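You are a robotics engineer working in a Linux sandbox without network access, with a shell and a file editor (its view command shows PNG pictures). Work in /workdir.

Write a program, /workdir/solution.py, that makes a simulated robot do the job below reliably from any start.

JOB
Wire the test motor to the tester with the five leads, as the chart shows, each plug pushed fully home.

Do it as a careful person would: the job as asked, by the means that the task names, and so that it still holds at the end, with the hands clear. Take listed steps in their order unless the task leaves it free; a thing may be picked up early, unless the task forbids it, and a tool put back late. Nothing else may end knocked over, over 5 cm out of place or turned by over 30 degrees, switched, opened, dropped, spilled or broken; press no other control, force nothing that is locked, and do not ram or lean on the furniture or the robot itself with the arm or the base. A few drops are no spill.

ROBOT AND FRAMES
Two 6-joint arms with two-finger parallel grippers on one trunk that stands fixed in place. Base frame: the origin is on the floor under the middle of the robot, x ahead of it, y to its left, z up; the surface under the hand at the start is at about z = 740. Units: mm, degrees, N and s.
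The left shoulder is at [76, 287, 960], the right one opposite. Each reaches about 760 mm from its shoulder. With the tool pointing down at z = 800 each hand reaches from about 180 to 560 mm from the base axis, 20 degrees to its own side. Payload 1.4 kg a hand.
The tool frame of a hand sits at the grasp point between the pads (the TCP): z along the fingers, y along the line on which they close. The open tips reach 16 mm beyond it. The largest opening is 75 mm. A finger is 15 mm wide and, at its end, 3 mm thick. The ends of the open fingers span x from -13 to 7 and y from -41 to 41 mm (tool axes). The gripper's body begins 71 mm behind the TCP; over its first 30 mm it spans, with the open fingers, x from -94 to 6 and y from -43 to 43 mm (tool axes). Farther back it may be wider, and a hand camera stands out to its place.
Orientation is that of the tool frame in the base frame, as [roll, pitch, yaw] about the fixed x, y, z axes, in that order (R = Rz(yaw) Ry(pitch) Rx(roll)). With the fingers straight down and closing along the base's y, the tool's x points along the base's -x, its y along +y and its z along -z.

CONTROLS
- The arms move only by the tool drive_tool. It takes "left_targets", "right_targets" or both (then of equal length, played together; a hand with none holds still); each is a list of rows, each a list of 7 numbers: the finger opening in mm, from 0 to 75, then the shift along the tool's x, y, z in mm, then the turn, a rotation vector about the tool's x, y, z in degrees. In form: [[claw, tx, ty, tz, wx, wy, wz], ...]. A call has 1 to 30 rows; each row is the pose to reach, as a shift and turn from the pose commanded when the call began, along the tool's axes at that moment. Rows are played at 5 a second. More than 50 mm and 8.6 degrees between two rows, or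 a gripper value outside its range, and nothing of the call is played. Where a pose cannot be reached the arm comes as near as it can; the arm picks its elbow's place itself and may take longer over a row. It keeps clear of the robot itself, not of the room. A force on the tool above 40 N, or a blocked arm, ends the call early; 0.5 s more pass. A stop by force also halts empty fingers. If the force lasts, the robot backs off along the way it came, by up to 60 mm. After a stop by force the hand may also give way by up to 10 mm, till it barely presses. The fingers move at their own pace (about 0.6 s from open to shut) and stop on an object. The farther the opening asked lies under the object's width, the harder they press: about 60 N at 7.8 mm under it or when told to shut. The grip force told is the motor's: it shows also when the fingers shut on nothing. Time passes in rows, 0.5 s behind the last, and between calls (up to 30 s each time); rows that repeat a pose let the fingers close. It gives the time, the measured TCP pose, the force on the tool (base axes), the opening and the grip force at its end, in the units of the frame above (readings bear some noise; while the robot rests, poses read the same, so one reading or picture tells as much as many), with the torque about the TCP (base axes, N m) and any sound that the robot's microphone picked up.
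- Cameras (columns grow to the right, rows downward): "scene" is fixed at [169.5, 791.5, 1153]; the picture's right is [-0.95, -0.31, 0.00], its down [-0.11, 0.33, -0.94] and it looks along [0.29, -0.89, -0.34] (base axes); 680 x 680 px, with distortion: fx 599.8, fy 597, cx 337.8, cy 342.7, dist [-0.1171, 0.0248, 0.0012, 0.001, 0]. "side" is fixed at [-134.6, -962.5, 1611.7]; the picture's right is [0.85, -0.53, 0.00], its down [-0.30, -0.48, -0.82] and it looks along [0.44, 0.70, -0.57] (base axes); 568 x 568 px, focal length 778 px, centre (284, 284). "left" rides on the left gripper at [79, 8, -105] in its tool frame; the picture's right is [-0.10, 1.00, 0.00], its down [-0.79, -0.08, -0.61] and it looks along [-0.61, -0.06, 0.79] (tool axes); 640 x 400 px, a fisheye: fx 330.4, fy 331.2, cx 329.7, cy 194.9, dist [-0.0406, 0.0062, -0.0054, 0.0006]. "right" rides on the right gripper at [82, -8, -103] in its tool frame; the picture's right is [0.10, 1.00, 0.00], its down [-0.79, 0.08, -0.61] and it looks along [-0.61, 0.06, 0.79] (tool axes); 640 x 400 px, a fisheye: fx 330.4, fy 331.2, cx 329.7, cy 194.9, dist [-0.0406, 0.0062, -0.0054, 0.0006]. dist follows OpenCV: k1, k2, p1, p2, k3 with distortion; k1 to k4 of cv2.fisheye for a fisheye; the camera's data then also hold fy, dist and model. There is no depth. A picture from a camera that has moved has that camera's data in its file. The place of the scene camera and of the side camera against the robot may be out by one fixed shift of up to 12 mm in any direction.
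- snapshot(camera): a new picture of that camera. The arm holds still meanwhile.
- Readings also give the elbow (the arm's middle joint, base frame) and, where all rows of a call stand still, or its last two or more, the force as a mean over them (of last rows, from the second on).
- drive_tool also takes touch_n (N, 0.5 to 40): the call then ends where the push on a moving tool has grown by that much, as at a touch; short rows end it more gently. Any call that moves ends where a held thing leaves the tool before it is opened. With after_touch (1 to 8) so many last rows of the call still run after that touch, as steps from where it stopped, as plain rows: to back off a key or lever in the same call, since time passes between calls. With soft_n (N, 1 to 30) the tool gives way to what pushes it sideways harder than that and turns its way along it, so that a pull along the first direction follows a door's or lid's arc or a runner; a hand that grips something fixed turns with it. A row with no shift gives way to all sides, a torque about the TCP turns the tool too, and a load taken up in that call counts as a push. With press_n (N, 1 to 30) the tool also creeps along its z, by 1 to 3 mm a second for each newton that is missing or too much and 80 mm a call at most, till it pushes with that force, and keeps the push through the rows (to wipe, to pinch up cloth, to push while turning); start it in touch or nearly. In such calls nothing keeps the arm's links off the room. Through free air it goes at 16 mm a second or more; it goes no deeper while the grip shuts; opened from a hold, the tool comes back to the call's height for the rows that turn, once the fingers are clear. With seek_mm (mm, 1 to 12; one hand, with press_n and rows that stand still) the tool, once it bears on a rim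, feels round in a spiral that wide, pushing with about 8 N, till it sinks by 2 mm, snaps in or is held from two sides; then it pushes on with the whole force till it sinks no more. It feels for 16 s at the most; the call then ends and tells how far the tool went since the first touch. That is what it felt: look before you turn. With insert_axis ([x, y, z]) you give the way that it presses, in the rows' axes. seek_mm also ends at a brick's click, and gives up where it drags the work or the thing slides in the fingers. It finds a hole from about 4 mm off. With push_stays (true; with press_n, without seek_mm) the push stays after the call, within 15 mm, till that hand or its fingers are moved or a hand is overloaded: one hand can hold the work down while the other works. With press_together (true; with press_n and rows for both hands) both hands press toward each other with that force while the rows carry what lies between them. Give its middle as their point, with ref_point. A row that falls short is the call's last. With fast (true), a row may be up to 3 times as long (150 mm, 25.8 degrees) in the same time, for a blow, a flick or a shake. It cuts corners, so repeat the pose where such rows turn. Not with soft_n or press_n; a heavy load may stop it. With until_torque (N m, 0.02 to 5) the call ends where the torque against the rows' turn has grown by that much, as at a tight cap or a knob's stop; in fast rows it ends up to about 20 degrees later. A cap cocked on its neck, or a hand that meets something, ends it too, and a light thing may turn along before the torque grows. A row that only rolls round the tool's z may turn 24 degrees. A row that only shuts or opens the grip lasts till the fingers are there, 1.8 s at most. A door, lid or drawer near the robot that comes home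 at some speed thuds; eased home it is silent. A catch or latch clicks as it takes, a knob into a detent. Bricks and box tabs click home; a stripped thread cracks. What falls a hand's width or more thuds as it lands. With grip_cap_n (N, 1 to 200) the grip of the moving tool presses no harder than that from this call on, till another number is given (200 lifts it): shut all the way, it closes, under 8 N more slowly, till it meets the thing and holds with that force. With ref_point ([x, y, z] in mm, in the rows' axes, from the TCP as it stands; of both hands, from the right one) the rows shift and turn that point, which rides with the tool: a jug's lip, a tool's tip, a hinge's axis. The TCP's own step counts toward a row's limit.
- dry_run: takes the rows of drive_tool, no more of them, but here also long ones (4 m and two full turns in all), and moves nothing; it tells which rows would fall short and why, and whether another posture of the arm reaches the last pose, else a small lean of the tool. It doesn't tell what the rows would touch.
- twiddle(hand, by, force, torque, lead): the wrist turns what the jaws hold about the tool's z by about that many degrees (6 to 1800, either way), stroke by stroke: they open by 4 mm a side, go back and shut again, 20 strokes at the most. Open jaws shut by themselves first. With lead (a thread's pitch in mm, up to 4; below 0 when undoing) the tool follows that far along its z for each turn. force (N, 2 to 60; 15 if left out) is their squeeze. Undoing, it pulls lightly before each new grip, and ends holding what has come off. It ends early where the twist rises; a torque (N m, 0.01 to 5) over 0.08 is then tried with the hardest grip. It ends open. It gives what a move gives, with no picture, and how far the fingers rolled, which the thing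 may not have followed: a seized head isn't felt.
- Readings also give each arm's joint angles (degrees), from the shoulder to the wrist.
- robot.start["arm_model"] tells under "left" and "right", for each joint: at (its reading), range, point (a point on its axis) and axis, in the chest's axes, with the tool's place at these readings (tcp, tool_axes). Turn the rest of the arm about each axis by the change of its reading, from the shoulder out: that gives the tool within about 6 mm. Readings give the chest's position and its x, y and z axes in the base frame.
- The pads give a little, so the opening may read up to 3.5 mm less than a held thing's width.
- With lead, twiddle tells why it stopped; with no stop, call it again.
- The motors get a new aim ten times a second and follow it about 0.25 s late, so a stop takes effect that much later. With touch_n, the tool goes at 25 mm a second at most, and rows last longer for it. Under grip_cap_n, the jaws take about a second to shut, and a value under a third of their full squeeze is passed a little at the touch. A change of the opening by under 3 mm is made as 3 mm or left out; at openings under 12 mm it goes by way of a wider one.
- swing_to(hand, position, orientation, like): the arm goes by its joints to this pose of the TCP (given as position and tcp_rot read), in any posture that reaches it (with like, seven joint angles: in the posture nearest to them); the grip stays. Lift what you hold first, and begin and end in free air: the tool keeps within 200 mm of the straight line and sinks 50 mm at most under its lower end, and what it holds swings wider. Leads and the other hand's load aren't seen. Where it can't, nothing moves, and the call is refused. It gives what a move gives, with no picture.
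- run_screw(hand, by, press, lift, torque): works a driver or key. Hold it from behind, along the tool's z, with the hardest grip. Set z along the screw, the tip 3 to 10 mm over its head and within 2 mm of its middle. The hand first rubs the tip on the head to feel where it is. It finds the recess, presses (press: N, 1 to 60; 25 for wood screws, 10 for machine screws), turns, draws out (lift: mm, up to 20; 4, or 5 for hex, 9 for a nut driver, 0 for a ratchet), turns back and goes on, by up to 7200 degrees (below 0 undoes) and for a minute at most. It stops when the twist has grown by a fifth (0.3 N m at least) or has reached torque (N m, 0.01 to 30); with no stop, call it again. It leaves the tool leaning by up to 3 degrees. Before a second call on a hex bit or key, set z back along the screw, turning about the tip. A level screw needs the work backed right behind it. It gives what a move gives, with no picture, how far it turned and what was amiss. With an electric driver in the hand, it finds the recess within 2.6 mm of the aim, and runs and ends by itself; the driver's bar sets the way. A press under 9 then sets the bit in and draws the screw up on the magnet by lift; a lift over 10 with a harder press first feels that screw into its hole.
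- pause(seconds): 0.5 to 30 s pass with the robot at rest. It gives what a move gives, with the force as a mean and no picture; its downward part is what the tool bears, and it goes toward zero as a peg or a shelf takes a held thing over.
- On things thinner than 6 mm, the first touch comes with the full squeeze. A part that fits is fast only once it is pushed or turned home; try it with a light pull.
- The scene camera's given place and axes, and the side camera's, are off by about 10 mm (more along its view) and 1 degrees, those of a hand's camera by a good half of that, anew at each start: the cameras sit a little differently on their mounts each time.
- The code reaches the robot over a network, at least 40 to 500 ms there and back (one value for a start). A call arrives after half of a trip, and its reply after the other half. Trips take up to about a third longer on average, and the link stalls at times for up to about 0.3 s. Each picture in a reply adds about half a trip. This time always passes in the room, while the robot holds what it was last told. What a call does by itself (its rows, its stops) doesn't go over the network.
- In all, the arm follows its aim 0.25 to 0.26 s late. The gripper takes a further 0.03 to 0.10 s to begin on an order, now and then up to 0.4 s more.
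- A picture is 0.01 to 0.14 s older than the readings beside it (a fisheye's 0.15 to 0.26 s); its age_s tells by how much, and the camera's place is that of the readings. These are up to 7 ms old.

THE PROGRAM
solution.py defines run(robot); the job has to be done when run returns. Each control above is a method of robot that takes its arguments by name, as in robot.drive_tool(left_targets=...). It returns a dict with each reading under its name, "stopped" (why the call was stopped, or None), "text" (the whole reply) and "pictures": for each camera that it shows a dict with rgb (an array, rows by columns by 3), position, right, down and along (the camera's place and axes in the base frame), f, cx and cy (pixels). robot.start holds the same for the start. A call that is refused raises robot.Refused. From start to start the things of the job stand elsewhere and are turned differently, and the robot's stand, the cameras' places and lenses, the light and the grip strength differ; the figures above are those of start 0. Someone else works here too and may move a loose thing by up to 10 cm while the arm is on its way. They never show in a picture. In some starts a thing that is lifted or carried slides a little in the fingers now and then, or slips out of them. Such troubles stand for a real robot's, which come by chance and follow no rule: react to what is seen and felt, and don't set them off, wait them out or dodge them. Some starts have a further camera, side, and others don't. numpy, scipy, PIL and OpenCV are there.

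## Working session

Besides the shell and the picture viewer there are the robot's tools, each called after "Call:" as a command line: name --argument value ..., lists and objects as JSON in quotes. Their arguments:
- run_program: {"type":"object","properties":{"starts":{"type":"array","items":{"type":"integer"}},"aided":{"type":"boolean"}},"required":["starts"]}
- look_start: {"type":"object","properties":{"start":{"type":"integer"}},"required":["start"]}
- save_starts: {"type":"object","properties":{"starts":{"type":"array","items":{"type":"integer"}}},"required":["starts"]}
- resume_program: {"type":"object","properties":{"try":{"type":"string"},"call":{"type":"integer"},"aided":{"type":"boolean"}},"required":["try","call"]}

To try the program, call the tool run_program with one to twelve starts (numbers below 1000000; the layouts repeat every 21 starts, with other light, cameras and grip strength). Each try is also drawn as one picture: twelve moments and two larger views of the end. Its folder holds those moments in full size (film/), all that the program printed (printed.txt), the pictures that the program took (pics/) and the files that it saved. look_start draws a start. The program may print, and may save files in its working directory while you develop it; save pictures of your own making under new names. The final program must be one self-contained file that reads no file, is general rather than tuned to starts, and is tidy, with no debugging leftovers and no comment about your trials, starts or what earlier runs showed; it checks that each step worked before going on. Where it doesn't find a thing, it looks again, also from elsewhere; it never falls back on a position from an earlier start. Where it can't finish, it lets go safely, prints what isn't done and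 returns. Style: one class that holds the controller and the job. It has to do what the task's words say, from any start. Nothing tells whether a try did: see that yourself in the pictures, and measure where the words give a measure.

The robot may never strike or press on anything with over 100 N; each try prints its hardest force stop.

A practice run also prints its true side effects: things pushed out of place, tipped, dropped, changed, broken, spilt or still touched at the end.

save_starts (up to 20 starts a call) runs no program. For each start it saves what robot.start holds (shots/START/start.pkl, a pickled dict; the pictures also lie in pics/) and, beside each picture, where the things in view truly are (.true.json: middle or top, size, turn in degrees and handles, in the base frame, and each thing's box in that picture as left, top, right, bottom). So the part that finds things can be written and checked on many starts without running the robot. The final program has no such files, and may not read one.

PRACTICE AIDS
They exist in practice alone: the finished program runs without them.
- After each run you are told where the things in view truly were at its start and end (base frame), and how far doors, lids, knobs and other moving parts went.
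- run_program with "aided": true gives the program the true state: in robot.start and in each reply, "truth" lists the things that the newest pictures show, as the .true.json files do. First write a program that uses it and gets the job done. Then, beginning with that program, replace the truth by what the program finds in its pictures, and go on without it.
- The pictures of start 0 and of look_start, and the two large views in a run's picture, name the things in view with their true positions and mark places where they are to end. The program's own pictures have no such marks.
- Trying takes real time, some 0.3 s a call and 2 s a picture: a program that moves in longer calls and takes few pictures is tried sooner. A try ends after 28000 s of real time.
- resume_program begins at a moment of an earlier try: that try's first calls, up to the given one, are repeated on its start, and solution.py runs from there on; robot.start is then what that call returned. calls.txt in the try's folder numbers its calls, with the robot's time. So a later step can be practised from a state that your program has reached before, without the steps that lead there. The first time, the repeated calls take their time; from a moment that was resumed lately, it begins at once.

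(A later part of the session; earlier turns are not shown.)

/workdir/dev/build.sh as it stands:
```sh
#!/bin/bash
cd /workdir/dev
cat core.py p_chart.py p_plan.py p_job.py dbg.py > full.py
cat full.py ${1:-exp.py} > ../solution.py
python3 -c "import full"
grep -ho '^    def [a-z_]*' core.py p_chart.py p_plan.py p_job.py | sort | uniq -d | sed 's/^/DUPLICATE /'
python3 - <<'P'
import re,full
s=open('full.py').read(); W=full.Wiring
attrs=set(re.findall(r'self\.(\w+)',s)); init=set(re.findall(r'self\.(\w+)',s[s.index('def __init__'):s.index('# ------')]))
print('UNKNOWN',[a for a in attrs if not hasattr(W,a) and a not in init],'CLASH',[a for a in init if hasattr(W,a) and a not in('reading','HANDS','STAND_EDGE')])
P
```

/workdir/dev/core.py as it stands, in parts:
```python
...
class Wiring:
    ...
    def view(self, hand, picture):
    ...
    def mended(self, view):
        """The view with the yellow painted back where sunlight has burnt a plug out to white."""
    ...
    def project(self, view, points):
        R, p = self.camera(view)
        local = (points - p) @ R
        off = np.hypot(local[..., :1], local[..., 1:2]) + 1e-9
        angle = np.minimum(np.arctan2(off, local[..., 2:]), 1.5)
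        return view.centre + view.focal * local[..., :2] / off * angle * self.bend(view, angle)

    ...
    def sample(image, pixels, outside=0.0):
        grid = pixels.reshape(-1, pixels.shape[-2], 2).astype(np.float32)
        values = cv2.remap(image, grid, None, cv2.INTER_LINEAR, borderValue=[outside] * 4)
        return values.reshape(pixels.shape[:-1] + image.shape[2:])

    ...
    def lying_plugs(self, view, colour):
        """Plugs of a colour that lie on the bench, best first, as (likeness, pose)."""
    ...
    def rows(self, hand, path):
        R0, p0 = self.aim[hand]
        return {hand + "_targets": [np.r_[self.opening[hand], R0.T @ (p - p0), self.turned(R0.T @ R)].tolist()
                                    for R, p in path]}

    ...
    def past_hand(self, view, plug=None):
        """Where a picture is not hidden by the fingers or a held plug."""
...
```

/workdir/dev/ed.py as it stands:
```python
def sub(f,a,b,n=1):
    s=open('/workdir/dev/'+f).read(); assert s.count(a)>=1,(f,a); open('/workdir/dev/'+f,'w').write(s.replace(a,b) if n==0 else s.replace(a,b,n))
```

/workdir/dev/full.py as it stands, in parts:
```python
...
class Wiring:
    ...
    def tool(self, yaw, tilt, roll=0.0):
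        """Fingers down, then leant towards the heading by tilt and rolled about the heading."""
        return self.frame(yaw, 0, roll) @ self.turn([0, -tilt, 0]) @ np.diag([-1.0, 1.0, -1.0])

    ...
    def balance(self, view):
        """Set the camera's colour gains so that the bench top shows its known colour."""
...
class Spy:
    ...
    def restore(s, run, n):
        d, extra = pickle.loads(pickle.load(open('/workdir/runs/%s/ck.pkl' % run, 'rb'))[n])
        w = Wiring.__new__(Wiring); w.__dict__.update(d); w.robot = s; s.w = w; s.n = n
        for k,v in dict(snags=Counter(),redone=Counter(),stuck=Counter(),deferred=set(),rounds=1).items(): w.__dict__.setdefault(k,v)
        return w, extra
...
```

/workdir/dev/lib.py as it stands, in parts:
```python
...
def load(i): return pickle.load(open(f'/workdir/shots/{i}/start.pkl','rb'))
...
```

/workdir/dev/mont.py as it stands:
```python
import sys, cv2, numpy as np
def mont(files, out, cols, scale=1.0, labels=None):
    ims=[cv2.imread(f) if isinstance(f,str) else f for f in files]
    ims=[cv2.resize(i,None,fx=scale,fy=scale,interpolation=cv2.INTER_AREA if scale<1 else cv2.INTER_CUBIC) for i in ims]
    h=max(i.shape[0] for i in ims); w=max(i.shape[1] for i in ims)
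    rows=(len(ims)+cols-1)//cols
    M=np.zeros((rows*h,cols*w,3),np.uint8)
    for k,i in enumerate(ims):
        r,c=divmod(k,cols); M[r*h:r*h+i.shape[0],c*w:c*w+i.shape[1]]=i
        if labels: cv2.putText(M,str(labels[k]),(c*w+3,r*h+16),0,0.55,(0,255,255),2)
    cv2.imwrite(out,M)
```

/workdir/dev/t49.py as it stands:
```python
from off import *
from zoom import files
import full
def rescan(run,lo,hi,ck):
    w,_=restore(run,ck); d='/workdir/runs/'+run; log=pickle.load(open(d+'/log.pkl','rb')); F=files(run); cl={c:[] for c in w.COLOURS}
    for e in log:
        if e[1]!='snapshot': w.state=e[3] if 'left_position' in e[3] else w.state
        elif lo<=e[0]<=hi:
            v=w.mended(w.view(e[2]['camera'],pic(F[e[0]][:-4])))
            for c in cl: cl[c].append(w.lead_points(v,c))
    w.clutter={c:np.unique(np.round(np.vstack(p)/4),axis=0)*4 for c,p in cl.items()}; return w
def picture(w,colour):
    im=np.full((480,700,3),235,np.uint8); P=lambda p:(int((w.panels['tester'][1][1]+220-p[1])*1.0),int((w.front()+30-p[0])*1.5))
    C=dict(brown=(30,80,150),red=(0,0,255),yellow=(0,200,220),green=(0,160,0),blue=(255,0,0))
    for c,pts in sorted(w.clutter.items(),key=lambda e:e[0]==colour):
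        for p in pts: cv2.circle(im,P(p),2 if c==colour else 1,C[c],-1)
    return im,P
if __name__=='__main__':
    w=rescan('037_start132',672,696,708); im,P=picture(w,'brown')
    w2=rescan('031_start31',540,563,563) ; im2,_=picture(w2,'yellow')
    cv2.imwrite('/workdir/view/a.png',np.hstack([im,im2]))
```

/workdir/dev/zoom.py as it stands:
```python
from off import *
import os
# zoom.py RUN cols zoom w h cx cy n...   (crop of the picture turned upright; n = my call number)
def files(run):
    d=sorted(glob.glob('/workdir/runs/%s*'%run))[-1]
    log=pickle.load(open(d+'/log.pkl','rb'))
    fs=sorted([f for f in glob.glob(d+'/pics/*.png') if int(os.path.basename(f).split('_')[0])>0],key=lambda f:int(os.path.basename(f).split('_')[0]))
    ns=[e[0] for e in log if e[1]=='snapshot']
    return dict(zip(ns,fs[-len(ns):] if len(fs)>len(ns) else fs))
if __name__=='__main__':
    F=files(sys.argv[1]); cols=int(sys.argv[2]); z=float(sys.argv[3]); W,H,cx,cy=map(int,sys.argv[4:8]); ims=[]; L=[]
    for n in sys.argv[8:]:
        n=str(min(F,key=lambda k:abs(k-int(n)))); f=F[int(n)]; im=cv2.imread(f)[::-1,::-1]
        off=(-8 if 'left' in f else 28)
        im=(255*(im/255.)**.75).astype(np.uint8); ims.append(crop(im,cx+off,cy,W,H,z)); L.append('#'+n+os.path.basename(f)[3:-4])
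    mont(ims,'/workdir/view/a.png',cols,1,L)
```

View /workdir/view/a.png

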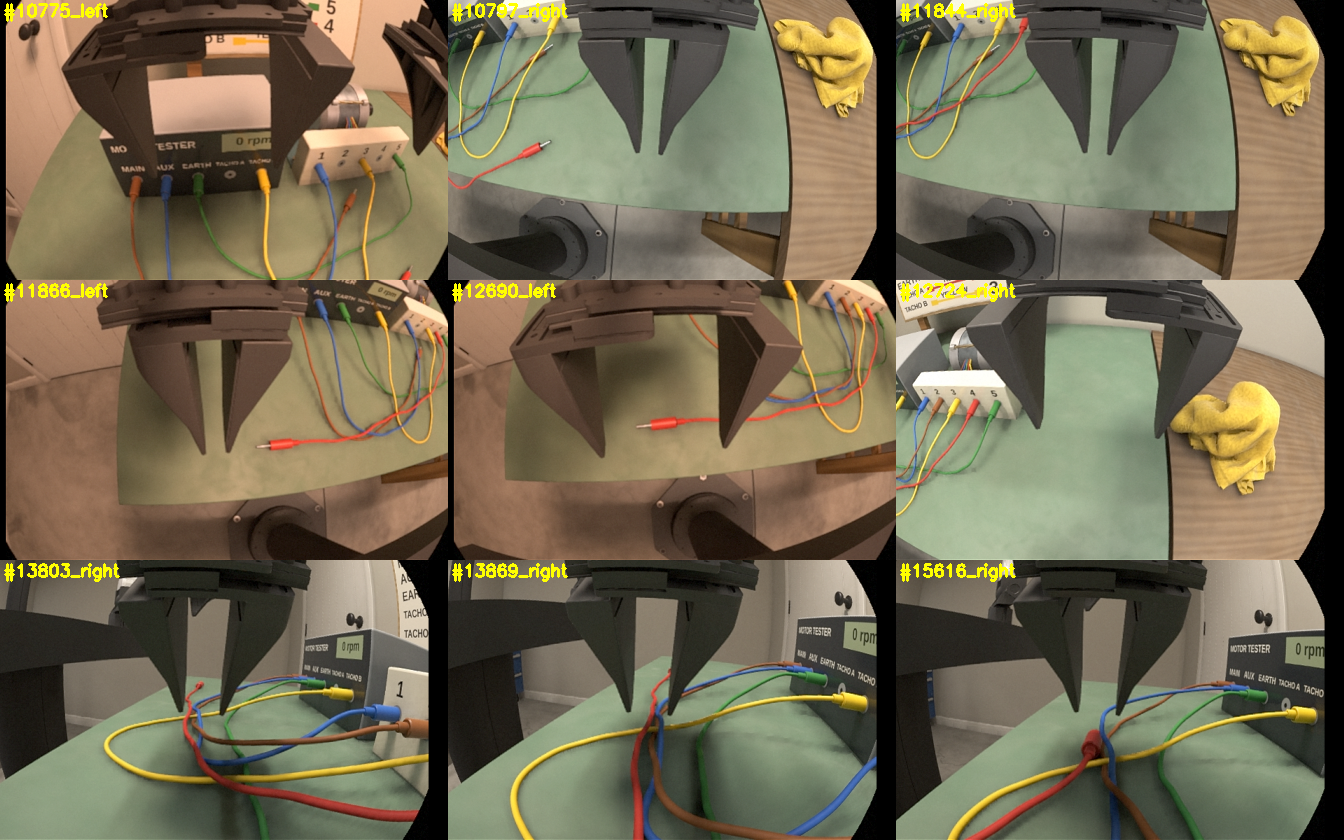

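```bash
cd /workdir/dev; sed -n 20,36p core.py; sed -n '/def view(/,/def project/p' core.py | head -60; sed -n '/def mask/,/^$/p;/def lying_plugs/,/def search_plug/p' core.py; cat off.py
```

```text
    HANDS = ("left", "right")
    PANELS = ("tester", "motor")
    JOINTS = [0, 1, 3, 4, 5, 6]
    STIFFNESS = np.radians([80, 80, 80, 10, 10, 10]) * 1000  # N mm per degree
    FRICTION = np.array([0.3, 0.8, 0.6, 0.5, 0.55, 0.5])  # degrees that each joint trails its command
    SAG = np.array([0, 0.15, 0, 0, 0, 0])  # degrees that the shoulder sags per 57 mm of the hand's leverage
    UP = np.array([0.0, 0.0, 1.0])
    TABLE = 740.0
    SOCKET_Z = TABLE + 45.0
    STAND_EDGE = 178.0
    BRINK = 228.0  # plugs this far before the sockets lie close to the bench's edge
    PITCH, RING, HOLE, LABEL_RISE = 45.0, 7.0, 2.1, 22.0
    LABEL_WIDTH = {"tester": 22, "motor": 11}
    RADIUS, HALF, PIN = 6.5, 15.0, 16.0
    LEAD = 480.0  # the cable that is surely there between a loose plug and a seated one
    LYING_Z = TABLE + RADIUS
    FINGERTIP = np.array([6.5, 0.0, 16.0])
    def view(self, hand, picture):
        rgb = cv2.GaussianBlur(picture["rgb"].astype(np.float32), (0, 0), 0.7) * self.gain[hand]
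        view = SimpleNamespace(hand=hand, rgb=rgb.astype(np.float32), tool=self.pose(hand),
                               reading=self.reading(hand), jacobian=self.chain(hand, self.joints(hand))[1],
                               gap=self.state[hand + "_finger_gap"], dist=picture["dist"], marks={},
                               focal=np.array([picture["f"], picture["fy"]]),
                               centre=np.array([picture["cx"], picture["cy"]]))
        view.grey = np.log(view.rgb.mean(axis=2) + 12)
        return view

    def mended(self, view):
        """The view with the yellow painted back where sunlight has burnt a plug out to white."""
        rgb = view.rgb
        glare = cv2.morphologyEx(np.uint8(rgb[..., :2].min(axis=2) > 218), cv2.MORPH_OPEN, np.ones((5, 5)))
        _, blobs, stats, _ = cv2.connectedComponentsWithStats(glare)
        area, fringe = stats[:, cv2.CC_STAT_AREA], cv2.dilate(self.mask(rgb, "yellow"), np.ones((9, 9)))
        rgb[((np.bincount(blobs.ravel(), fringe.ravel()) > 0.2 * area) & (area < 3500))[blobs], 2] = 100
        return view

    def camera(self, view):
        (R, p), (Rc, pc) = view.tool, self.mount[view.hand]
        return R @ Rc, p + R @ pc

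    @staticmethod
    def bend(view, angle):
        return 1 + sum(k * angle ** (2 * n + 2) for n, k in enumerate(view.dist))

    def project(self, view, points):
    def mask(self, rgb, colour):
        low, high, least, _ = self.COLOURS[colour]
        hue, saturation, value = cv2.split(cv2.cvtColor(rgb, cv2.COLOR_RGB2HSV))
        found = ((hue - low) % 360 < high - low) & (saturation > least) & (value * saturation > 17)
        return found.astype(np.float32)

    def lying_plugs(self, view, colour):
        """Plugs of a colour that lie on the bench, best first, as (likeness, pose)."""
        mask = self.mask(view.rgb, colour)
        solid = cv2.morphologyEx(mask.astype(np.uint8), cv2.MORPH_CLOSE, np.ones((2, 2), np.uint8))
        depth = cv2.distanceTransform(solid, cv2.DIST_L2, 5)
        on_bench = cv2.blur(np.float32(view.rgb[..., 1] > view.rgb[..., 0] + 3), (41, 41)) > 0.25
        rows, columns = np.nonzero((depth > 2.1) & on_bench & (cv2.blur(mask, (71, 71)) < 0.3))
        if not len(rows):
            return []
        spots = self.on_level(view, np.c_[columns, rows], self.LYING_Z)
        distance = np.linalg.norm(spots - self.camera(view)[1], axis=1)
        thick = depth[rows, columns] * distance / view.focal[0]
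        keep = (thick > 3.6) & (thick < 11) & (distance < 520)
        spots, thick = spots[keep], thick[keep]
        headings = np.array([self.frame(yaw) for yaw in range(0, 360, 10)])
        grid = np.array([[a, b, 0] for a in (-12, -8, -4, 0, 4, 8, 12) for b in (-2, 0, 2)], float)
        plugs = []
        while len(spots) and len(plugs) < 10:
            spot = spots[np.argmax(thick)]
            spot = spots[np.linalg.norm(spots - spot, axis=1) < 22].mean(axis=0)
            R = np.repeat(headings, len(grid), axis=0)
            p = spot + np.einsum("hij,gj->hgi", headings, grid).reshape(-1, 3)
            score = self.likeness(view, mask, R, p)
            best = np.argmax(score)
            plugs.append((score[best], (R[best], p[best])))
            keep = np.linalg.norm(spots - spot, axis=1) > 26
            keep[np.argmax(thick)] = False
            spots, thick = spots[keep], thick[keep]
        return sorted((plug for plug in plugs if plug[0] > 0.45), key=lambda plug: -plug[0])

    # ------------------------------------------------------------------ motion

    def rows(self, hand, path):
        R0, p0 = self.aim[hand]
        return {hand + "_targets": [np.r_[self.opening[hand], R0.T @ (p - p0), self.turned(R0.T @ R)].tolist()
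                                    for R, p in path]}

    def drive(self, hand, path, **options):
        """Play a list of commanded poses; tells whether the arm got through them."""
        for first in range(0, len(path), 30):
            part = path[first:first + 30]
            try:
                self.state = self.robot.drive_tool(**self.rows(hand, part), **options)
            except self.robot.Refused:
                self.note("REFUSED drive")
                return False
            self.aim[hand] = part[-1]
            self.snapped |= "snap" in str(self.state.get("heard"))
            if self.state["stopped"] or "out of reach" in self.state["text"]:
                self.note("STOP", hand, self.state["stopped"], [v for k, v in self.state.items() if "out of reach" in k])
                self.aim[hand] = self.reading(hand)
                return False
        return True

    def line(self, start, end, step=45.0):
        twist = self.twist(start, end)
        count = int(max(np.linalg.norm(twist[:3]) / step, np.linalg.norm(twist[3:]) / 8.0)) + 1
        return [self.shifted(start, twist * k / count) for k in range(1, count + 1)]

    def moved(self, hand, turns):
        """The pose that the hand would read with its joints turned from where they are."""
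        q = self.joints(hand)
        return self.shifted(self.reading(hand), self.twist(self.chain(hand, q)[0], self.chain(hand, q + turns)[0]))

    def turns(self, hand, pose):
        """The joint turns that lead from the hand's reading to a nearby pose."""
        turns = np.zeros(6)
        for _ in range(4):
            jacobian = self.chain(hand, self.joints(hand) + turns)[1]
            error = self.twist(self.moved(hand, turns), pose)
            step = np.linalg.solve(jacobian.T @ jacobian + 1e-4 * np.eye(6), jacobian.T @ error)
            turns += step * min(1, 15 / (np.abs(step).max() + 1e-9))
        return turns

    def turns_to(self, hand, pose):
        """The joint turns that take the tool to a nearby true pose."""
        return self.turns(hand, self.shifted(pose, -self.twist(self.reading(hand), self.pose(hand))))

    def glide(self, hand, end, step, **options):
        """Command a straight line and let the arm come to rest."""
        return self.drive(hand, self.line(self.aim[hand], end, step) + [end] * 2, **options)

    def ease(self, hand, pose, step=8.0, **options):
        """Go straight to a nearby true pose, commanding as much more as the joints' friction holds back."""
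        turns = self.turns_to(hand, pose)
        return self.glide(hand, self.moved(hand, turns + np.clip(turns / 0.3, -1, 1) * self.FRICTION), step, **options)

    def travel(self, hand, goal, held=None):
        """Swing the arm by its joints to a true pose, over whatever stands in the way."""
        if np.linalg.norm(self.twist(self.aim[hand], self.reading(hand)) / [12, 12, 12, 3, 3, 3]) > 1:
            self.realign(hand)
        start, gap = self.pose(hand), max(self.opening[hand], self.state[hand + "_finger_gap"])
        first, last = self.joints(hand), self.solve(hand, goal)[0]
        first = first + self.unread(hand, self.chain(hand, first)[1])
        needed, best = min(12, self.clearance([start, goal], gap, held).min() - 2), (-np.inf, None)
        far = np.linalg.norm((goal[1] - start[1])[:2]) > 40 or np.linalg.norm(self.twist(start, goal)[3:]) > 30
        for height, back in itertools.product((0, 85, 120, 160, 200)[int(far):], (0, 35)):
            corners = [first]
            for R, p in (start, goal):
                rise = self.TABLE + height - (p + R @ self.FINGERTIP)[2]
                q, margin = self.solve(hand, (R, p + [-back * (p[0] > self.front() - 100), 0, max(rise, 0)]))
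                corners += [q] if margin > 2 and (rise > 0 or back) else []
            path = self.joint_path(hand, corners + [last], 22 if held else 36)
            poses = [self.chain(hand, q)[0] for q in path]
            tips = [(p + R @ self.FINGERTIP)[2] - self.TABLE for R, p in poses]
            room = min(self.clearance(poses, gap, held).min(), needed + min(tips) + 3 - min(tips[0], tips[-1], 45))
            best = max(best, (room, path), key=lambda option: option[0])
            if room >= needed:
                break
        self.note("travel", hand, len(best[1]), "room %.0f need %.0f" % (best[0], needed), height, back, only=best[0] < needed)
        poses = [self.chain(hand, q - self.unread(hand, self.chain(hand, q)[1]))[0] for q in best[1]]
        lag, rows = self.twist(poses[0], self.aim[hand]), [self.aim[hand]]
        for share, pose in zip(np.linspace(1, 0, len(poses))[1:], poses[1:]):
            rows += self.line(rows[-1], self.shifted(pose, lag * share))
        return self.drive(hand, rows[1:] + rows[-1:] * 3)

    def joint_path(self, hand, corners, step):
        path = corners[:1]
        for a, b in zip(corners, corners[1:]):
            twist = np.abs(self.chain(hand, (a + b) / 2)[1] @ (b - a))
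            count = int(max(np.linalg.norm(twist[:3]) / step, np.linalg.norm(twist[3:]) / 6)) + 1
            path += list(np.linspace(a, b, count + 1)[1:])
        return path

    def grip(self, hand, opening):
        self.opening[hand] = opening
        self.drive(hand, [self.aim[hand]] * 3)

    def realign(self, hand):
        """Command the pose that the hand reads: relative moves let the commanded pose stray from the one on record."""
        pose, position, orientation = self.reading(hand), self.state[hand + "_position"], self.state[hand + "_tcp_rot"]
        with suppress(self.robot.Refused):
            self.state = self.robot.swing_to(hand=hand, position=list(position), orientation=list(orientation),
                                             like=list(self.state[hand + "_joint angles"]))
            self.aim[hand] = pose

    # ------------------------------------------------------------------ sockets

    def socket(self, panel, index):
        R, p = self.panels[panel]
        return p + R[:, 1] * self.PITCH * (2 - index)

    def ring_template(self, panel, per_mm):
        half = int(round(10 * per_mm))
        radius = np.hypot(*np.mgrid[-half:half + 1, -half:half + 1]) / per_mm
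        levels = (0.2, 1.0, 0.0) if panel == "tester" else (0.0, 0.55, 1.0)
        return np.interp(radius, (self.HOLE - 0.7, self.HOLE + 0.7, self.RING - 0.7, self.RING + 0.7),
                         (levels[0], levels[1], levels[1], levels[2])).astype(np.float32)

    def face(self, pose, width, height, per_mm):
        """Grid of points on an upright face, as someone in front of it sees them."""
        down, right = np.mgrid[-height * per_mm:height * per_mm + 1, -width * per_mm:width * per_mm + 1] / per_mm
        return pose[1] - right[..., None] * pose[0][:, 1] - down[..., None] * pose[0][:, 2]

    def find_panel(self, view, panel):
        """Search a picture for the panel's row of five rings; its rough pose, or None."""
        eye = self.camera(view)[1]
        grid = self.face((np.eye(3), eye + [330, 0, -160]), 420, 130, 1)
        flat = self.sample(view.grey, self.project(view, grid))
        score = np.max([cv2.matchTemplate(cv2.copyMakeBorder(flat, *[len(t) // 2] * 4, cv2.BORDER_REPLICATE), t,
                                          cv2.TM_CCOEFF_NORMED)
                        for t in (self.ring_template(panel, scale) for scale in (0.75, 0.9, 1.1, 1.35))], axis=0)
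        contrast = cv2.dilate(flat, np.ones((17, 17))) - cv2.erode(flat, np.ones((17, 17)))
        peaks = np.argwhere((score == cv2.dilate(score, np.ones((15, 15)))) & (score > 0.5) & (contrast > 0.25))
        peaks = peaks[np.argsort(-score[tuple(peaks.T)])[:60]]
        best = 0.0, None
        for a in peaks:
            for b in peaks:
                rise, length = b - a
                if 110 < length < 290 and abs(rise) < 0.15 * length:
                    gaps = np.linalg.norm((np.linspace(a, b, 5)[:, None] - peaks) * [2, 1], axis=2)
                    total = score[tuple(peaks[gaps.argmin(axis=1)].T)].sum()
                    if gaps.min(axis=1).max() < 0.035 * length and total > best[0]:
                        middle = grid[tuple(peaks[gaps[2].argmin()])]
                        best = total, eye + (middle - eye) * 4 * self.PITCH / np.hypot(rise, length)
        return None if best[0] < 3.2 else (np.eye(3), best[1])

    def showing(self, view, solids):
        """Where a picture shows convex solids, each given by its corners."""
        shown = np.zeros(view.grey.shape, np.uint8)
        for solid in solids:
            cv2.fillConvexPoly(shown, cv2.convexHull(self.project(view, solid).round().astype(np.int32)), 1)
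        return shown.astype(np.float32)

    def past_hand(self, view, plug=None):
        """Where a picture is not hidden by the fingers or a held plug."""
        R, p = view.tool
        tip = [(6.5, 0, 16), (6.5, 3, 16), (-4.5, 0, 16), (-4.5, 3, 16), (6.5, 8, -13), (6.5, 0, -13), (-30, 0, -13)]
        root = [(6.5, 8, -13), (6.5, 0, -13), (-30, 0, -13), (-66, 0, -46), (6.5, 0, -60), (6.5, 28, -60)]
        solids = [p + ((np.array(part) + [0, view.gap / 2, 0]) * [1, side, 1]) @ R.T
                  for part in (tip, root) for side in (1, -1)]
        if plug:
            circle = np.array([[0, np.cos(a), np.sin(a)] for a in np.radians(range(0, 360, 20))])
            for back, front, radius in ((-self.HALF, self.HALF, self.RADIUS), (0, self.HALF + self.PIN, 2)):
                solids.append(plug[1] + np.vstack([circle * radius + [s, 0, 0] for s in (back, front)]) @ plug[0].T)
        return 1 - self.showing(view, solids)

    def clear_view(self, view, plug=None):
        """Where a picture can show the panels: no finger, lead or plug in front."""
        plain = np.ptp(view.rgb, axis=2) < 0.4 * view.rgb.max(axis=2) + 14
        return cv2.erode(self.past_hand(view, plug) * plain, np.ones((3, 3)))

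    def mark(self, key):
        """Middle of a socket's ring, (panel, index), or of the label over it, (panel, index, "label")."""
        return self.socket(*key[:2]) + self.UP * self.LABEL_RISE * (len(key) > 2)

    def find_marks(self, view, panel, reach, plug=None):
        """Pixels of a panel's free rings and its labels, searched within reach of where they are expected."""
        clear, scores, grids = self.clear_view(view, plug), {}, {}
        templates = {(panel, index): self.ring_template(panel, 2) for index in range(5)
                     if (panel, index) not in self.filled}
        templates.update({key: label for key, label in self.labels.items() if key[0] == panel})
        for key, template in templates.items():
            rows, columns = np.array(template.shape) // 2
            pixels = self.project(view, self.face((self.panels[panel][0], self.mark(key)),
                                                  reach + columns // 2, reach + rows // 2, 2))
            flat, weight = self.sample(view.grey, pixels), self.sample(clear, pixels)
            flat -= flat.mean()

            def summed(image, kernel):
                return cv2.matchTemplate(image, kernel, cv2.TM_CCORR).astype(float)

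            ones = np.ones_like(template)
            count = summed(weight, ones) + 1e-3
            mean_i, mean_t = summed(weight * flat, ones) / count, summed(weight, template) / count
            var_i = np.maximum(summed(weight * flat ** 2, ones) / count - mean_i ** 2, 0) + 0.05 ** 2
            var_t = np.maximum(summed(weight, template ** 2) / count - mean_t ** 2, 0) + 0.05 ** 2
            match = (summed(weight * flat, template) / count - mean_i * mean_t) / np.sqrt(var_i * var_t)
            enough = template.size * (0.7 if key in self.labels else 0.25)
            scores[key] = (match * np.minimum(count / enough, 1)).astype(np.float32)
            grids[key] = pixels[rows:-rows, columns:-columns].astype(np.float32)
        size = 2 * int(reach / 2 + 2) + 1
        together = sum(np.maximum(cv2.dilate(s, np.ones((size, size))) - 0.4, 0) ** 2 for s in scores.values())
        middle = np.array(np.unravel_index(np.argmax(cv2.GaussianBlur(together, (0, 0), 2)), together.shape))
        near = np.abs(np.moveaxis(np.indices(together.shape), 0, 2) - middle).max(axis=2) <= size // 2 + 1
        near[[0, -1]] = near[:, [0, -1]] = False
        marks = {}
        for key, score in scores.items():
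            r, c = np.unravel_index(np.argmax(np.where(near, score, -1)), score.shape)
            if score[r, c] > 0.68 and score[r, c] >= score[r - 1:r + 2, c - 1:c + 2].max():
                fine = [0.5 * (a - b) / (a + b - 2 * score[r, c] - 1e-9)
                        for a, b in (score[r, [c - 1, c + 1]], score[[r - 1, r + 1], c])]
                marks[key] = self.sample(grids[key], np.array([[[c + fine[0], r + fine[1]]]]))[0, 0]
        return marks

    def sight(self, view, panels, reach, least):
        """Note with a picture the rings that it shows of some panels, for the calibration."""
        for panel in panels:
            rings = self.find_marks(view, panel, reach)
            view.marks = {key: pixel for key, pixel in view.marks.items() if key[0] != panel}
            view.marks.update(rings if len(rings) >= least else {})

    def calibrate_arms(self, views):
        """Find the joints' offsets and the panels' places that explain all sightings of the rings."""

        def misses(x):
            self.offsets = dict(zip(self.HANDS, x[:12].reshape(2, 6)))
            for name, (px, py, yaw) in zip(self.PANELS, x[12:18].reshape(2, 3)):
                self.panels[name] = self.frame(yaw), np.array([px, py, self.SOCKET_Z])
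            result = [x[:12] / np.tile([0.7, 0.7, 0.7, 2, 2, 2], 2), (x - start)[12:18] / 50, x[[14, 17]] / 8,
                      x[18:] / 0.2]
            for view, play in zip(views, x[18:].reshape(-1, 6)):
                view.tool = self.shifted(view.reading, view.jacobian @ (self.unread(view.hand, view.jacobian) + play))
                result.append(self.softened(self.mark_misses(view) / 0.4))
            return np.concatenate(result)

        places = [(*self.panels[name][1][:2], self.heading(self.panels[name])) for name in self.PANELS]
        start = np.r_[self.offsets["left"], self.offsets["right"], np.ravel(places), np.zeros(6 * len(views))]
        misses(least_squares(misses, start, max_nfev=25).x)
        self.stand_edge = self.STAND_EDGE + np.mean([view.tool[1][0] - view.reading[1][0] for view in views])

    def mark_misses(self, view):
        points = np.reshape([self.mark(key) for key in view.marks], (-1, 3))
        return self.project(view, points).ravel() - np.ravel(list(view.marks.values()))

    @staticmethod
    def softened(miss):
        return miss / (1 + (miss / 3) ** 2) ** 0.25

    def locate(self, view, panel, reach, plug=None):
        """Correct a view's tool pose by the panel's marks that it shows; tells whether there were enough of them."""
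        start, sigma = view.tool, np.array([6, 6, 6, 0.7, 0.4, 0.7])
        view.marks = self.find_marks(view, panel, reach, plug and self.compose(view.tool, plug))

        def misses(x):
            view.tool = self.shifted(start, x * sigma)
            return np.r_[x, self.softened(self.mark_misses(view) / 0.3)]

        if len(view.marks) >= 3:
            misses(least_squares(misses, np.zeros(6)).x)
        return len(view.marks) >= 3
import sys,importlib; sys.path.insert(0,'/workdir/dev')
from lib import *
from mont import mont
from types import SimpleNamespace
np.set_printoptions(precision=2,suppress=True,linewidth=170)
def mk(start,mod='core'):
    W=importlib.import_module(mod).Wiring
    return W(SimpleNamespace(start=start))
def spy(w):
    """record the outline of the last fit"""
    f=w.fit; w.drawn=[]
    def g(view,outline,sigma,reaches,*a,**k):
        x,found=f(view,outline,sigma,reaches,*a,**k)[:2]
        w.drawn.append((w.project(view,outline(x)[0](x)),found)); return x,found
    w.fit=g
def draw(view,items,z=4,box=None,size=(110,110)):
    if box is None:
        c=np.vstack([i[0] for i in items]); c=(c.min(0)+c.max(0))/2
    else: c=np.array(box,float)
    im=crop((255*(np.clip(view.rgb,0,255)/255)**.8).astype(np.uint8)[:,:,::-1].copy(),c[0],c[1],size[0],size[1],z)
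    for px,fd in items:
        for q,f in zip(px,fd):
            u=(q-c+np.array(size)/2)*z
            cv2.circle(im,(int(u[0]*16),int(u[1]*16)),20,(255,255,255) if f else (255,0,255),-1,cv2.LINE_AA,4)
    return im[::-1,::-1].copy()
def replay(run,mod='core'):
    """yields (w, call number, picture file, view) for each snapshot of a run"""
    import os
    d=sorted(glob.glob('/workdir/runs/%s*'%run))[-1]; s=int(d.split('start')[-1].split('_')[0])
    log=pickle.load(open(d+'/log.pkl','rb'))
    start=load(s); w=mk(start,mod)
    fs=sorted([f[:-4] for f in glob.glob(d+'/pics/*.png') if int(os.path.basename(f).split('_')[0])>0],key=lambda f:int(os.path.basename(f).split('_')[0]))
    return w,start,log,fs
def views(run,mod='core'):
    """w, list of (call, view, picture, file) with offsets zero"""
    w,start,log,fs=replay(run,mod)
    for h in w.HANDS:
        v=w.view(h,start['pictures'][h]); w.balance(v); w.calibrate_mount(v)
    out=[]; fs=list(fs)
    for e in log:
        n,name,k,r=e[:4]
        if name=='snapshot':
            f=fs.pop(0); p=pic(f)
            if k['camera'] in w.HANDS: v=w.view(k['camera'],p); v.state=w.state; v.truth=r.get('truth'); v.n=n; v.file=f; out.append(v)
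        elif 'left_position' in r: w.state=r
    return w,out
def restore(run,tag=-1,mod='full'):
    d=sorted(glob.glob('/workdir/runs/%s*'%run))[-1]; ck=pickle.load(open(d+'/ck.pkl','rb'))
    n=tag if tag in ck else sorted(ck)[tag]
    dd,extra=pickle.loads(ck[n]); W=importlib.import_module(mod).Wiring
    w=W.__new__(W); w.__dict__.update(dd); return w,extra
def u8(a): return np.clip(a,0,255).astype(np.uint8)[...,::-1].copy()
```

```bash
cd /workdir/dev; sed -n '/def balance/,/^$/p' core.py | head -20; sed -n '/COLOURS = /,/}/p' core.py | head -8; cat > t58.py <<'E'
from t49 import *
run='040_start161'; w,_=restore(run,1157); d='/workdir/runs/'+run; log=pickle.load(open(d+'/log.pkl','rb')); F=files(run)
print(w.gain)
for e in log:
    if e[1]!='snapshot': w.state=e[3] if 'left_position' in e[3] else w.state
    elif 1157<=e[0]<=1186 and e[2]['camera']=='left':
        v=w.mended(w.view('left',pic(F[e[0]][:-4])))
        T=[t for t in (e[3]['truth']['things'] if isinstance(e[3]['truth'],dict) else e[3]['truth']) if t['name']=='red plug' and t['centre'][2]<760]
        if not T: continue
        px=w.project(v,np.array(T[0]['centre'])).round().astype(int)
        if not(30<px[0]<610 and 30<px[1]<370): continue
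        patch=v.rgb[px[1]-25:px[1]+25,px[0]-25:px[0]+25].reshape(-1,3)
        print(e[0],px,'bench',np.median(patch,axis=0),'reddest',patch[np.argmax(patch[:,0]-patch[:,1])],[(round(float(l),2),p[1][:2].round()) for l,p in w.lying_plugs(v,'red')][:2],T[0]['centre'])
E
python3 t58.py
```

```text
    def balance(self, view):
        """Set the camera's colour gains so that the bench top shows its known colour."""
        hue, saturation, value = cv2.split(cv2.cvtColor(view.rgb, cv2.COLOR_RGB2HSV))
        bench = (hue > 70) & (hue < 170) & (saturation > 0.12) & (value > 60) & (value < 220)
        seen = np.median(view.rgb[bench], axis=0)
        change = self.BENCH_RGB / seen * seen.sum() / self.BENCH_RGB.sum()
        self.gain[view.hand] = self.gain[view.hand] * change
        view.rgb = (view.rgb * change).astype(np.float32)

    COLOURS = {"brown": (13, 31, 0.38, (1, -1, 0)), "red": (-12, 11, 0.48, (1, -1, 0)),
               "yellow": (35, 70, 0.40, (0.5, 0.5, -1)), "green": (104, 138, 0.34, (-0.5, 1, -0.5)),
               "blue": (200, 240, 0.38, (-0.5, -0.5, 1))}Traceback (most recent call last):
  File "/workdir/dev/t58.py", line 2, in <module>
    run='040_start161'; w,_=restore(run,1157); d='/workdir/runs/'+run; log=pickle.load(open(d+'/log.pkl','rb')); F=files(run)
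                            ~~~~~~~^^^^^^^^^^
  File "/workdir/dev/off.py", line 49, in restore
    n=tag if tag in ck else sorted(ck)[tag]
                            ~~~~~~~~~~^^^^^
IndexError: list index out of range
```

```bash
cd /workdir/dev; sed -i 's/restore(run,1157)/restore(run,-1)/' t58.py; python3 t58.py; grep -n "BENCH_RGB\|self.gain" core.py | head -4
```

```text
{'left': array([0.9, 0.9, 1.5]), 'right': array([1., 1., 1.])}
1174 [366 178] bench [109.1  78.8  87.6] reddest [205.3  43.9  49. ] [] [320.0, 178.0, 747.0]
1186 [251 157] bench [130.5 105.3 118.1] reddest [219.4  45.   51.6] [] [320.0, 178.0, 747.0]
53:    BENCH_RGB = np.array([112.0, 132.5, 105.0])
67:        self.mount, self.gain, self.panels, self.labels, self.filled = {}, {}, {}, {}, {}
78:            self.gain[h] = np.ones(3)
178:        rgb = cv2.GaussianBlur(picture["rgb"].astype(np.float32), (0, 0), 0.7) * self.gain[hand]
```

```bash
cd /workdir/dev; cat > t59.py <<'E'
from off import *
import itertools,full,os
S={}
for f in glob.glob('/workdir/shots/*/start.pkl')+glob.glob('/workdir/runs/*/start.pkl'):
    n=int(os.path.basename(os.path.dirname(f)).split('start')[-1].split('_')[0])
    try: s=pickle.load(open(f,'rb'))
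    except Exception: continue
    if s['time_s']==0 and 'left' in s['pictures']: S[n]=s
print(len(S)); rows=[]
for n,s in sorted(S.items()):
    w=full.Wiring(SimpleNamespace(start=s))
    for h in w.HANDS:
        v=w.view(h,s['pictures'][h]); raw=v.rgb.copy()
        hue,sat,val=cv2.split(cv2.cvtColor(raw,cv2.COLOR_RGB2HSV)); b=(hue>70)&(hue<170)&(sat>.12)&(val>60)&(val<220)
        old=np.median(raw[b],axis=0)
        pts=np.array(list(itertools.product(range(290,421,5),range(-300,251,5),[740.])))
        px=w.project(v,pts); ok=w.sample(w.past_hand(v),px[None])[0]>.99
        ok&=(px>2).all(1)&(px<[637,397]).all(1)
        c=w.sample(raw,px[None])[0][ok]; new=np.median(c,axis=0)
        g=lambda seen:w.BENCH_RGB/seen*seen.sum()/w.BENCH_RGB.sum()
        rows.append((np.abs(np.log(g(old)/g(new))).max(),n,h,g(old),g(new),ok.sum(),new))
rows.sort(key=lambda r:-r[0])
for r in rows[:10]: print('%.2f'%r[0],r[1],r[2],*[np.round(x,2).tolist() for x in r[3:5]],r[5],r[6].round())
G=np.array([r[4] for r in rows]); print(np.round(G.min(0),2).tolist(),np.round(G.max(0),2).tolist(),np.median([r[0] for r in rows]),min(r[5] for r in rows))
print(np.round(np.median(np.array([r[3] for r in rows])/G,axis=0),3).tolist())
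E
python3 t59.py; sed -n '/def sample/,/^$/p' core.py
```

```text
81
0.20 161 left [0.87, 0.88, 1.5] [0.75, 1.07, 1.36] 2997 [133. 111.  69.]
0.08 60 right [1.06, 0.99, 0.96] [0.97, 1.0, 1.04] 2581 [123. 142. 108.]
0.07 30 right [0.95, 0.99, 1.08] [0.88, 1.01, 1.16] 2679 [116. 120.  82.]
0.07 21 left [0.98, 0.98, 1.05] [0.92, 1.0, 1.1] 2997 [72. 78. 56.]
0.07 34 left [0.94, 1.0, 1.07] [0.88, 1.03, 1.12] 2985 [107. 108.  79.]
0.06 34 right [0.92, 1.01, 1.08] [0.86, 1.04, 1.14] 2997 [106. 104.  75.]
0.06 36 right [0.93, 1.0, 1.08] [0.87, 1.02, 1.15] 2997 [102. 103.  73.]
0.06 140 left [1.03, 0.99, 0.97] [0.97, 1.01, 1.02] 2997 [115. 131. 103.]
0.06 60 left [1.04, 1.0, 0.96] [0.98, 1.03, 0.99] 2997 [142. 159. 132.]
0.06 134 right [1.0, 1.01, 0.98] [0.94, 1.04, 1.02] 2984 [102. 110.  88.]
[0.75, 0.97, 0.91] [1.09, 1.07, 1.36] 0.021203253627607478 1693
[1.014, 0.995, 0.986]
    def sample(image, pixels, outside=0.0):
        grid = pixels.reshape(-1, pixels.shape[-2], 2).astype(np.float32)
        values = cv2.remap(image, grid, None, cv2.INTER_LINEAR, borderValue=[outside] * 4)
        return values.reshape(pixels.shape[:-1] + image.shape[2:])
```

```bash
cd /workdir/dev; cat > t60.py <<'E'
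from off import *
import itertools,full,os
from collections import defaultdict
S={}
for f in glob.glob('/workdir/runs/*/start.pkl'):
    n=int(os.path.basename(os.path.dirname(f)).split('start')[-1].split('_')[0])
    try: s=pickle.load(open(f,'rb'))
    except Exception: continue
    if s['time_s']==0 and 'left' in s['pictures'] and s.get('truth'): S[n]=s
H=defaultdict(list)
for n,s in sorted(S.items()):
    w=full.Wiring(SimpleNamespace(start=s)); T=s['truth']['things'] if isinstance(s['truth'],dict) else s['truth']
    for h in w.HANDS:
        v=w.view(h,s['pictures'][h]); raw=v.rgb.copy()
        g=lambda seen:(w.BENCH_RGB/seen*seen.sum()/w.BENCH_RGB.sum()).astype(np.float32)
        def byhue(im):
            hue,sat,val=cv2.split(cv2.cvtColor(im,cv2.COLOR_RGB2HSV)); return g(np.median(im[(hue>70)&(hue<170)&(sat>.12)&(val>60)&(val<220)],axis=0))
        px=w.project(v,np.array(list(itertools.product(range(290,421,5),range(-300,251,5),[740.])))); ok=w.sample(w.past_hand(v),px[None])[0]>.99
        geo=g(np.median(w.sample(raw,px[None])[0][ok],axis=0)); both=geo*byhue(raw*geo)
        for t in T:
            if not t['name'].endswith(' plug'): continue
            c=t['name'].split()[0]; q=w.project(v,np.array(t['centre'])).round().astype(int)
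            if not(20<q[0]<620 and 20<q[1]<380): continue
            sl=np.s_[q[1]-14:q[1]+15,q[0]-14:q[0]+15]; lo,hi=w.COLOURS[c][:2]
            hs=cv2.cvtColor(raw[sl]*both,cv2.COLOR_RGB2HSV); m=((hs[...,0]-lo+4)%360<hi-lo+8)&(hs[...,1]>.36)
            m=cv2.erode(np.uint8(m),np.ones((3,3)))>0
            if m.sum()<15: continue
            rgb=np.median(raw[sl][m],axis=0)
            for name,G in(('old',byhue(raw)),('geo',geo),('both',both)):
                a=cv2.cvtColor(np.float32(rgb*G)[None,None],cv2.COLOR_RGB2HSV)[0,0]; H[c,name].append(((a[0]+30)%360-30,a[1]))
for k,v in sorted(H.items()): v=np.array(v); print(k,len(v),np.percentile(v[:,0],[1,10,50,90,99]).round(1).tolist(),'sd %.2f'%v[:,0].std(),np.percentile(v[:,1],[1,50]).round(2).tolist())
E
python3 t60.py
```

```text
('blue', 'both') 105 [215.8, 217.9, 220.0, 221.9, 223.2] sd 1.72 [0.61, 0.67]
('blue', 'geo') 105 [215.2, 216.8, 219.7, 221.4, 223.7] sd 1.85 [0.61, 0.69]
('blue', 'old') 105 [215.8, 217.9, 220.2, 222.0, 225.6] sd 2.24 [0.61, 0.67]
('brown', 'both') 140 [19.6, 21.0, 22.5, 24.3, 26.0] sd 1.39 [0.49, 0.61]
('brown', 'geo') 140 [20.0, 21.0, 23.5, 25.9, 27.2] sd 1.83 [0.48, 0.6]
('brown', 'old') 140 [10.2, 20.7, 22.3, 24.2, 26.1] sd 2.46 [0.49, 0.61]
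('green', 'both') 125 [109.7, 116.3, 118.5, 120.9, 122.8] sd 2.18 [0.42, 0.51]
('green', 'geo') 125 [111.0, 117.4, 120.3, 124.5, 128.0] sd 3.26 [0.45, 0.51]
('green', 'old') 125 [108.7, 116.2, 118.4, 120.8, 122.5] sd 2.29 [0.36, 0.5]
('red', 'both') 120 [3.5, 3.8, 4.4, 5.2, 6.2] sd 0.59 [0.65, 0.74]
('red', 'geo') 120 [2.8, 3.6, 4.6, 5.5, 6.4] sd 0.73 [0.65, 0.73]
('red', 'old') 120 [-0.5, 3.8, 4.3, 5.1, 6.2] sd 0.96 [0.65, 0.74]
('yellow', 'both') 144 [41.7, 45.0, 49.0, 57.3, 63.5] sd 4.93 [0.48, 0.71]
('yellow', 'geo') 144 [43.5, 46.2, 51.3, 60.8, 65.9] sd 5.32 [0.48, 0.7]
('yellow', 'old') 144 [40.1, 44.9, 48.8, 57.2, 63.4] sd 5.08 [0.48, 0.71]
```

```bash
cd /workdir/dev; python3 - <<'E'
from ed import sub
sub('core.py','''        """Set the camera's colour gains so that the bench top shows its known colour."""
        hue, saturation, value = cv2.split(cv2.cvtColor(view.rgb, cv2.COLOR_RGB2HSV))
        bench = (hue > 70) & (hue < 170) & (saturation > 0.12) & (value > 60) & (value < 220)
        seen = np.median(view.rgb[bench], axis=0)
        change = self.BENCH_RGB / seen * seen.sum() / self.BENCH_RGB.sum()
        self.gain[view.hand] = self.gain[view.hand] * change
        view.rgb = (view.rgb * change).astype(np.float32)
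''','''        """Set a camera's colour gains so that the bench, found first by place and then by hue, shows its own colour."""

        def gains(colours):
            seen = np.median(colours, axis=0)
            return np.float32(self.BENCH_RGB / seen * seen.sum() / self.BENCH_RGB.sum())

        ahead = np.array(list(itertools.product(range(20, 141, 5), range(-250, 251, 5), [0])))
        pixels = self.project(view, ahead + [*view.tool[1][:2], self.TABLE])
        rough = gains(self.sample(view.rgb, pixels)[self.sample(self.past_hand(view), pixels) > 0.99])
        hue, saturation, value = cv2.split(cv2.cvtColor(view.rgb * rough, cv2.COLOR_RGB2HSV))
        bench = (hue > 70) & (hue < 170) & (saturation > 0.12) & (value > 60) & (value < 220)
        self.gain[view.hand] = gains(view.rgb[bench])
        view.rgb *= self.gain[view.hand]
''')
E
./build.sh; cat > t61.py <<'E'
from off import *
import full,os
S={}
for f in glob.glob('/workdir/shots/*/start.pkl')+glob.glob('/workdir/runs/*/start.pkl'):
    n=int(os.path.basename(os.path.dirname(f)).split('start')[-1].split('_')[0])
    try: s=pickle.load(open(f,'rb'))
    except Exception: continue
    if s['time_s']==0 and 'left' in s['pictures']: S[n]=s
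G=[];P=[];M=[]
for n,s in sorted(S.items()):
    w=full.Wiring(SimpleNamespace(start=s))
    for h in w.HANDS:
        v=w.view(h,s['pictures'][h]); w.balance(v); G.append(w.gain[h]); P.append(v.tool[1]); M.append((v.rgb.mean(),n,h))
        if n==161: print(h,w.gain[h].round(2).tolist())
G=np.array(G); print(len(G),G.min(0).round(2).tolist(),G.max(0).round(2).tolist(),np.min(P,0),np.max(P,0)); M.sort(); print([(int(a),b,c) for a,b,c in M[:3]+M[-3:]])
E
python3 t61.py
```

```text
UNKNOWN [] CLASH []
left [0.7699999809265137, 1.059999942779541, 1.3300000429153442]
right [0.9700000286102295, 1.0, 1.0399999618530273]
162 [0.7699999809265137, 0.9800000190734863, 0.8999999761581421] [1.1100000143051147, 1.0800000429153442, 1.3300000429153442] [ 244.7 -480.4  884.1] [ 398.8  447.  1029.5]
[(69, 21, 'left'), (73, 155, 'left'), (76, 31, 'left'), (137, 60, 'left'), (138, 5, 'right'), (149, 150, 'right')]
```

```bash
cd /workdir/dev; cat >> t61.py <<'E'
from collections import Counter
print(Counter((tuple(np.round(np.array(s['left_position'])/20)*20),tuple(np.round(np.array(s['right_position'])/20)*20)) for s in S.values()).most_common(8).__repr__().replace('np.float64','').replace('.0',''))
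print([(n,s['left_position'],s['left_tcp_rot'],s['right_position']) for n,s in S.items() if abs(s['left_position'][1])>300 or abs(s['right_position'][1])>300])
E
python3 t61.py | tail -2 | cut -c1-900
```

```text
[((((300), (300), (1020)), ((280), (-280), (1020))), 8), ((((300), (300), (1020)), ((280), (-180), (1020))), 7), ((((260), (80), (1020)), ((300), (-160), (1020))), 6), ((((300), (300), (1020)), ((320), (-240), (1020))), 5), ((((300), (300), (1020)), ((300), (-260), (1020))), 4), ((((300), (300), (1020)), ((280), (-200), (1020))), 3), ((((260), (100), (1020)), ((300), (-140), (1020))), 2), ((((260), (60), (1020)), ((280), (-180), (1020))), 2)]
[(3, [306.9, 300.9, 1024.7], [179.3, 0.4, 179.3], [293.7, -263.0, 1025.1]), (33, [307.8, 303.7, 1024.0], [179.4, 0.6, -180.0], [276.1, -287.4, 1024.7]), (8, [290.2, 163.8, 1025.4], [-179.3, 0.0, 179.9], [268.9, -456.6, 1021.9]), (5, [307.8, 300.5, 1025.7], [179.5, 0.6, 179.3], [313.6, -240.0, 1025.7]), (35, [307.0, 301.3, 1023.8], [179.1, 0.4, 179.3], [273.2, -195.3, 1024.0]), (9, [252.4, 111.3, 1024.8], [179.9, 0.9, 179.7], [264.9, -454.9, 1023.3]), (11, [306.5, 301.1, 1024.4], [179.3, 0.2, 179.4], [283.6, -275.2, 1024.5]), (25, [275.6, 440.8, 1029.0], [179.3, -0.7, -179.6], [284.5, -179.9, 1025.0]), (30, [254.1, 101.6, 1025.1], [-179.5, 0.4, 179.8], [267.4, -454.2, 1024.9]), (41, [275.9, 446.9, 1022.1], [178.8, -0.3, -179.8], [250.0, -480.5, 1022.1]), (31, [307.3, 300.5, 1024.9], [179.5, 0.5, 179.4], [310.7, -245.2, 1025.5]), (20, [275.8, 446.4, 1022.1], [178.9, -0.2, -179.8], [251.4, 
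```

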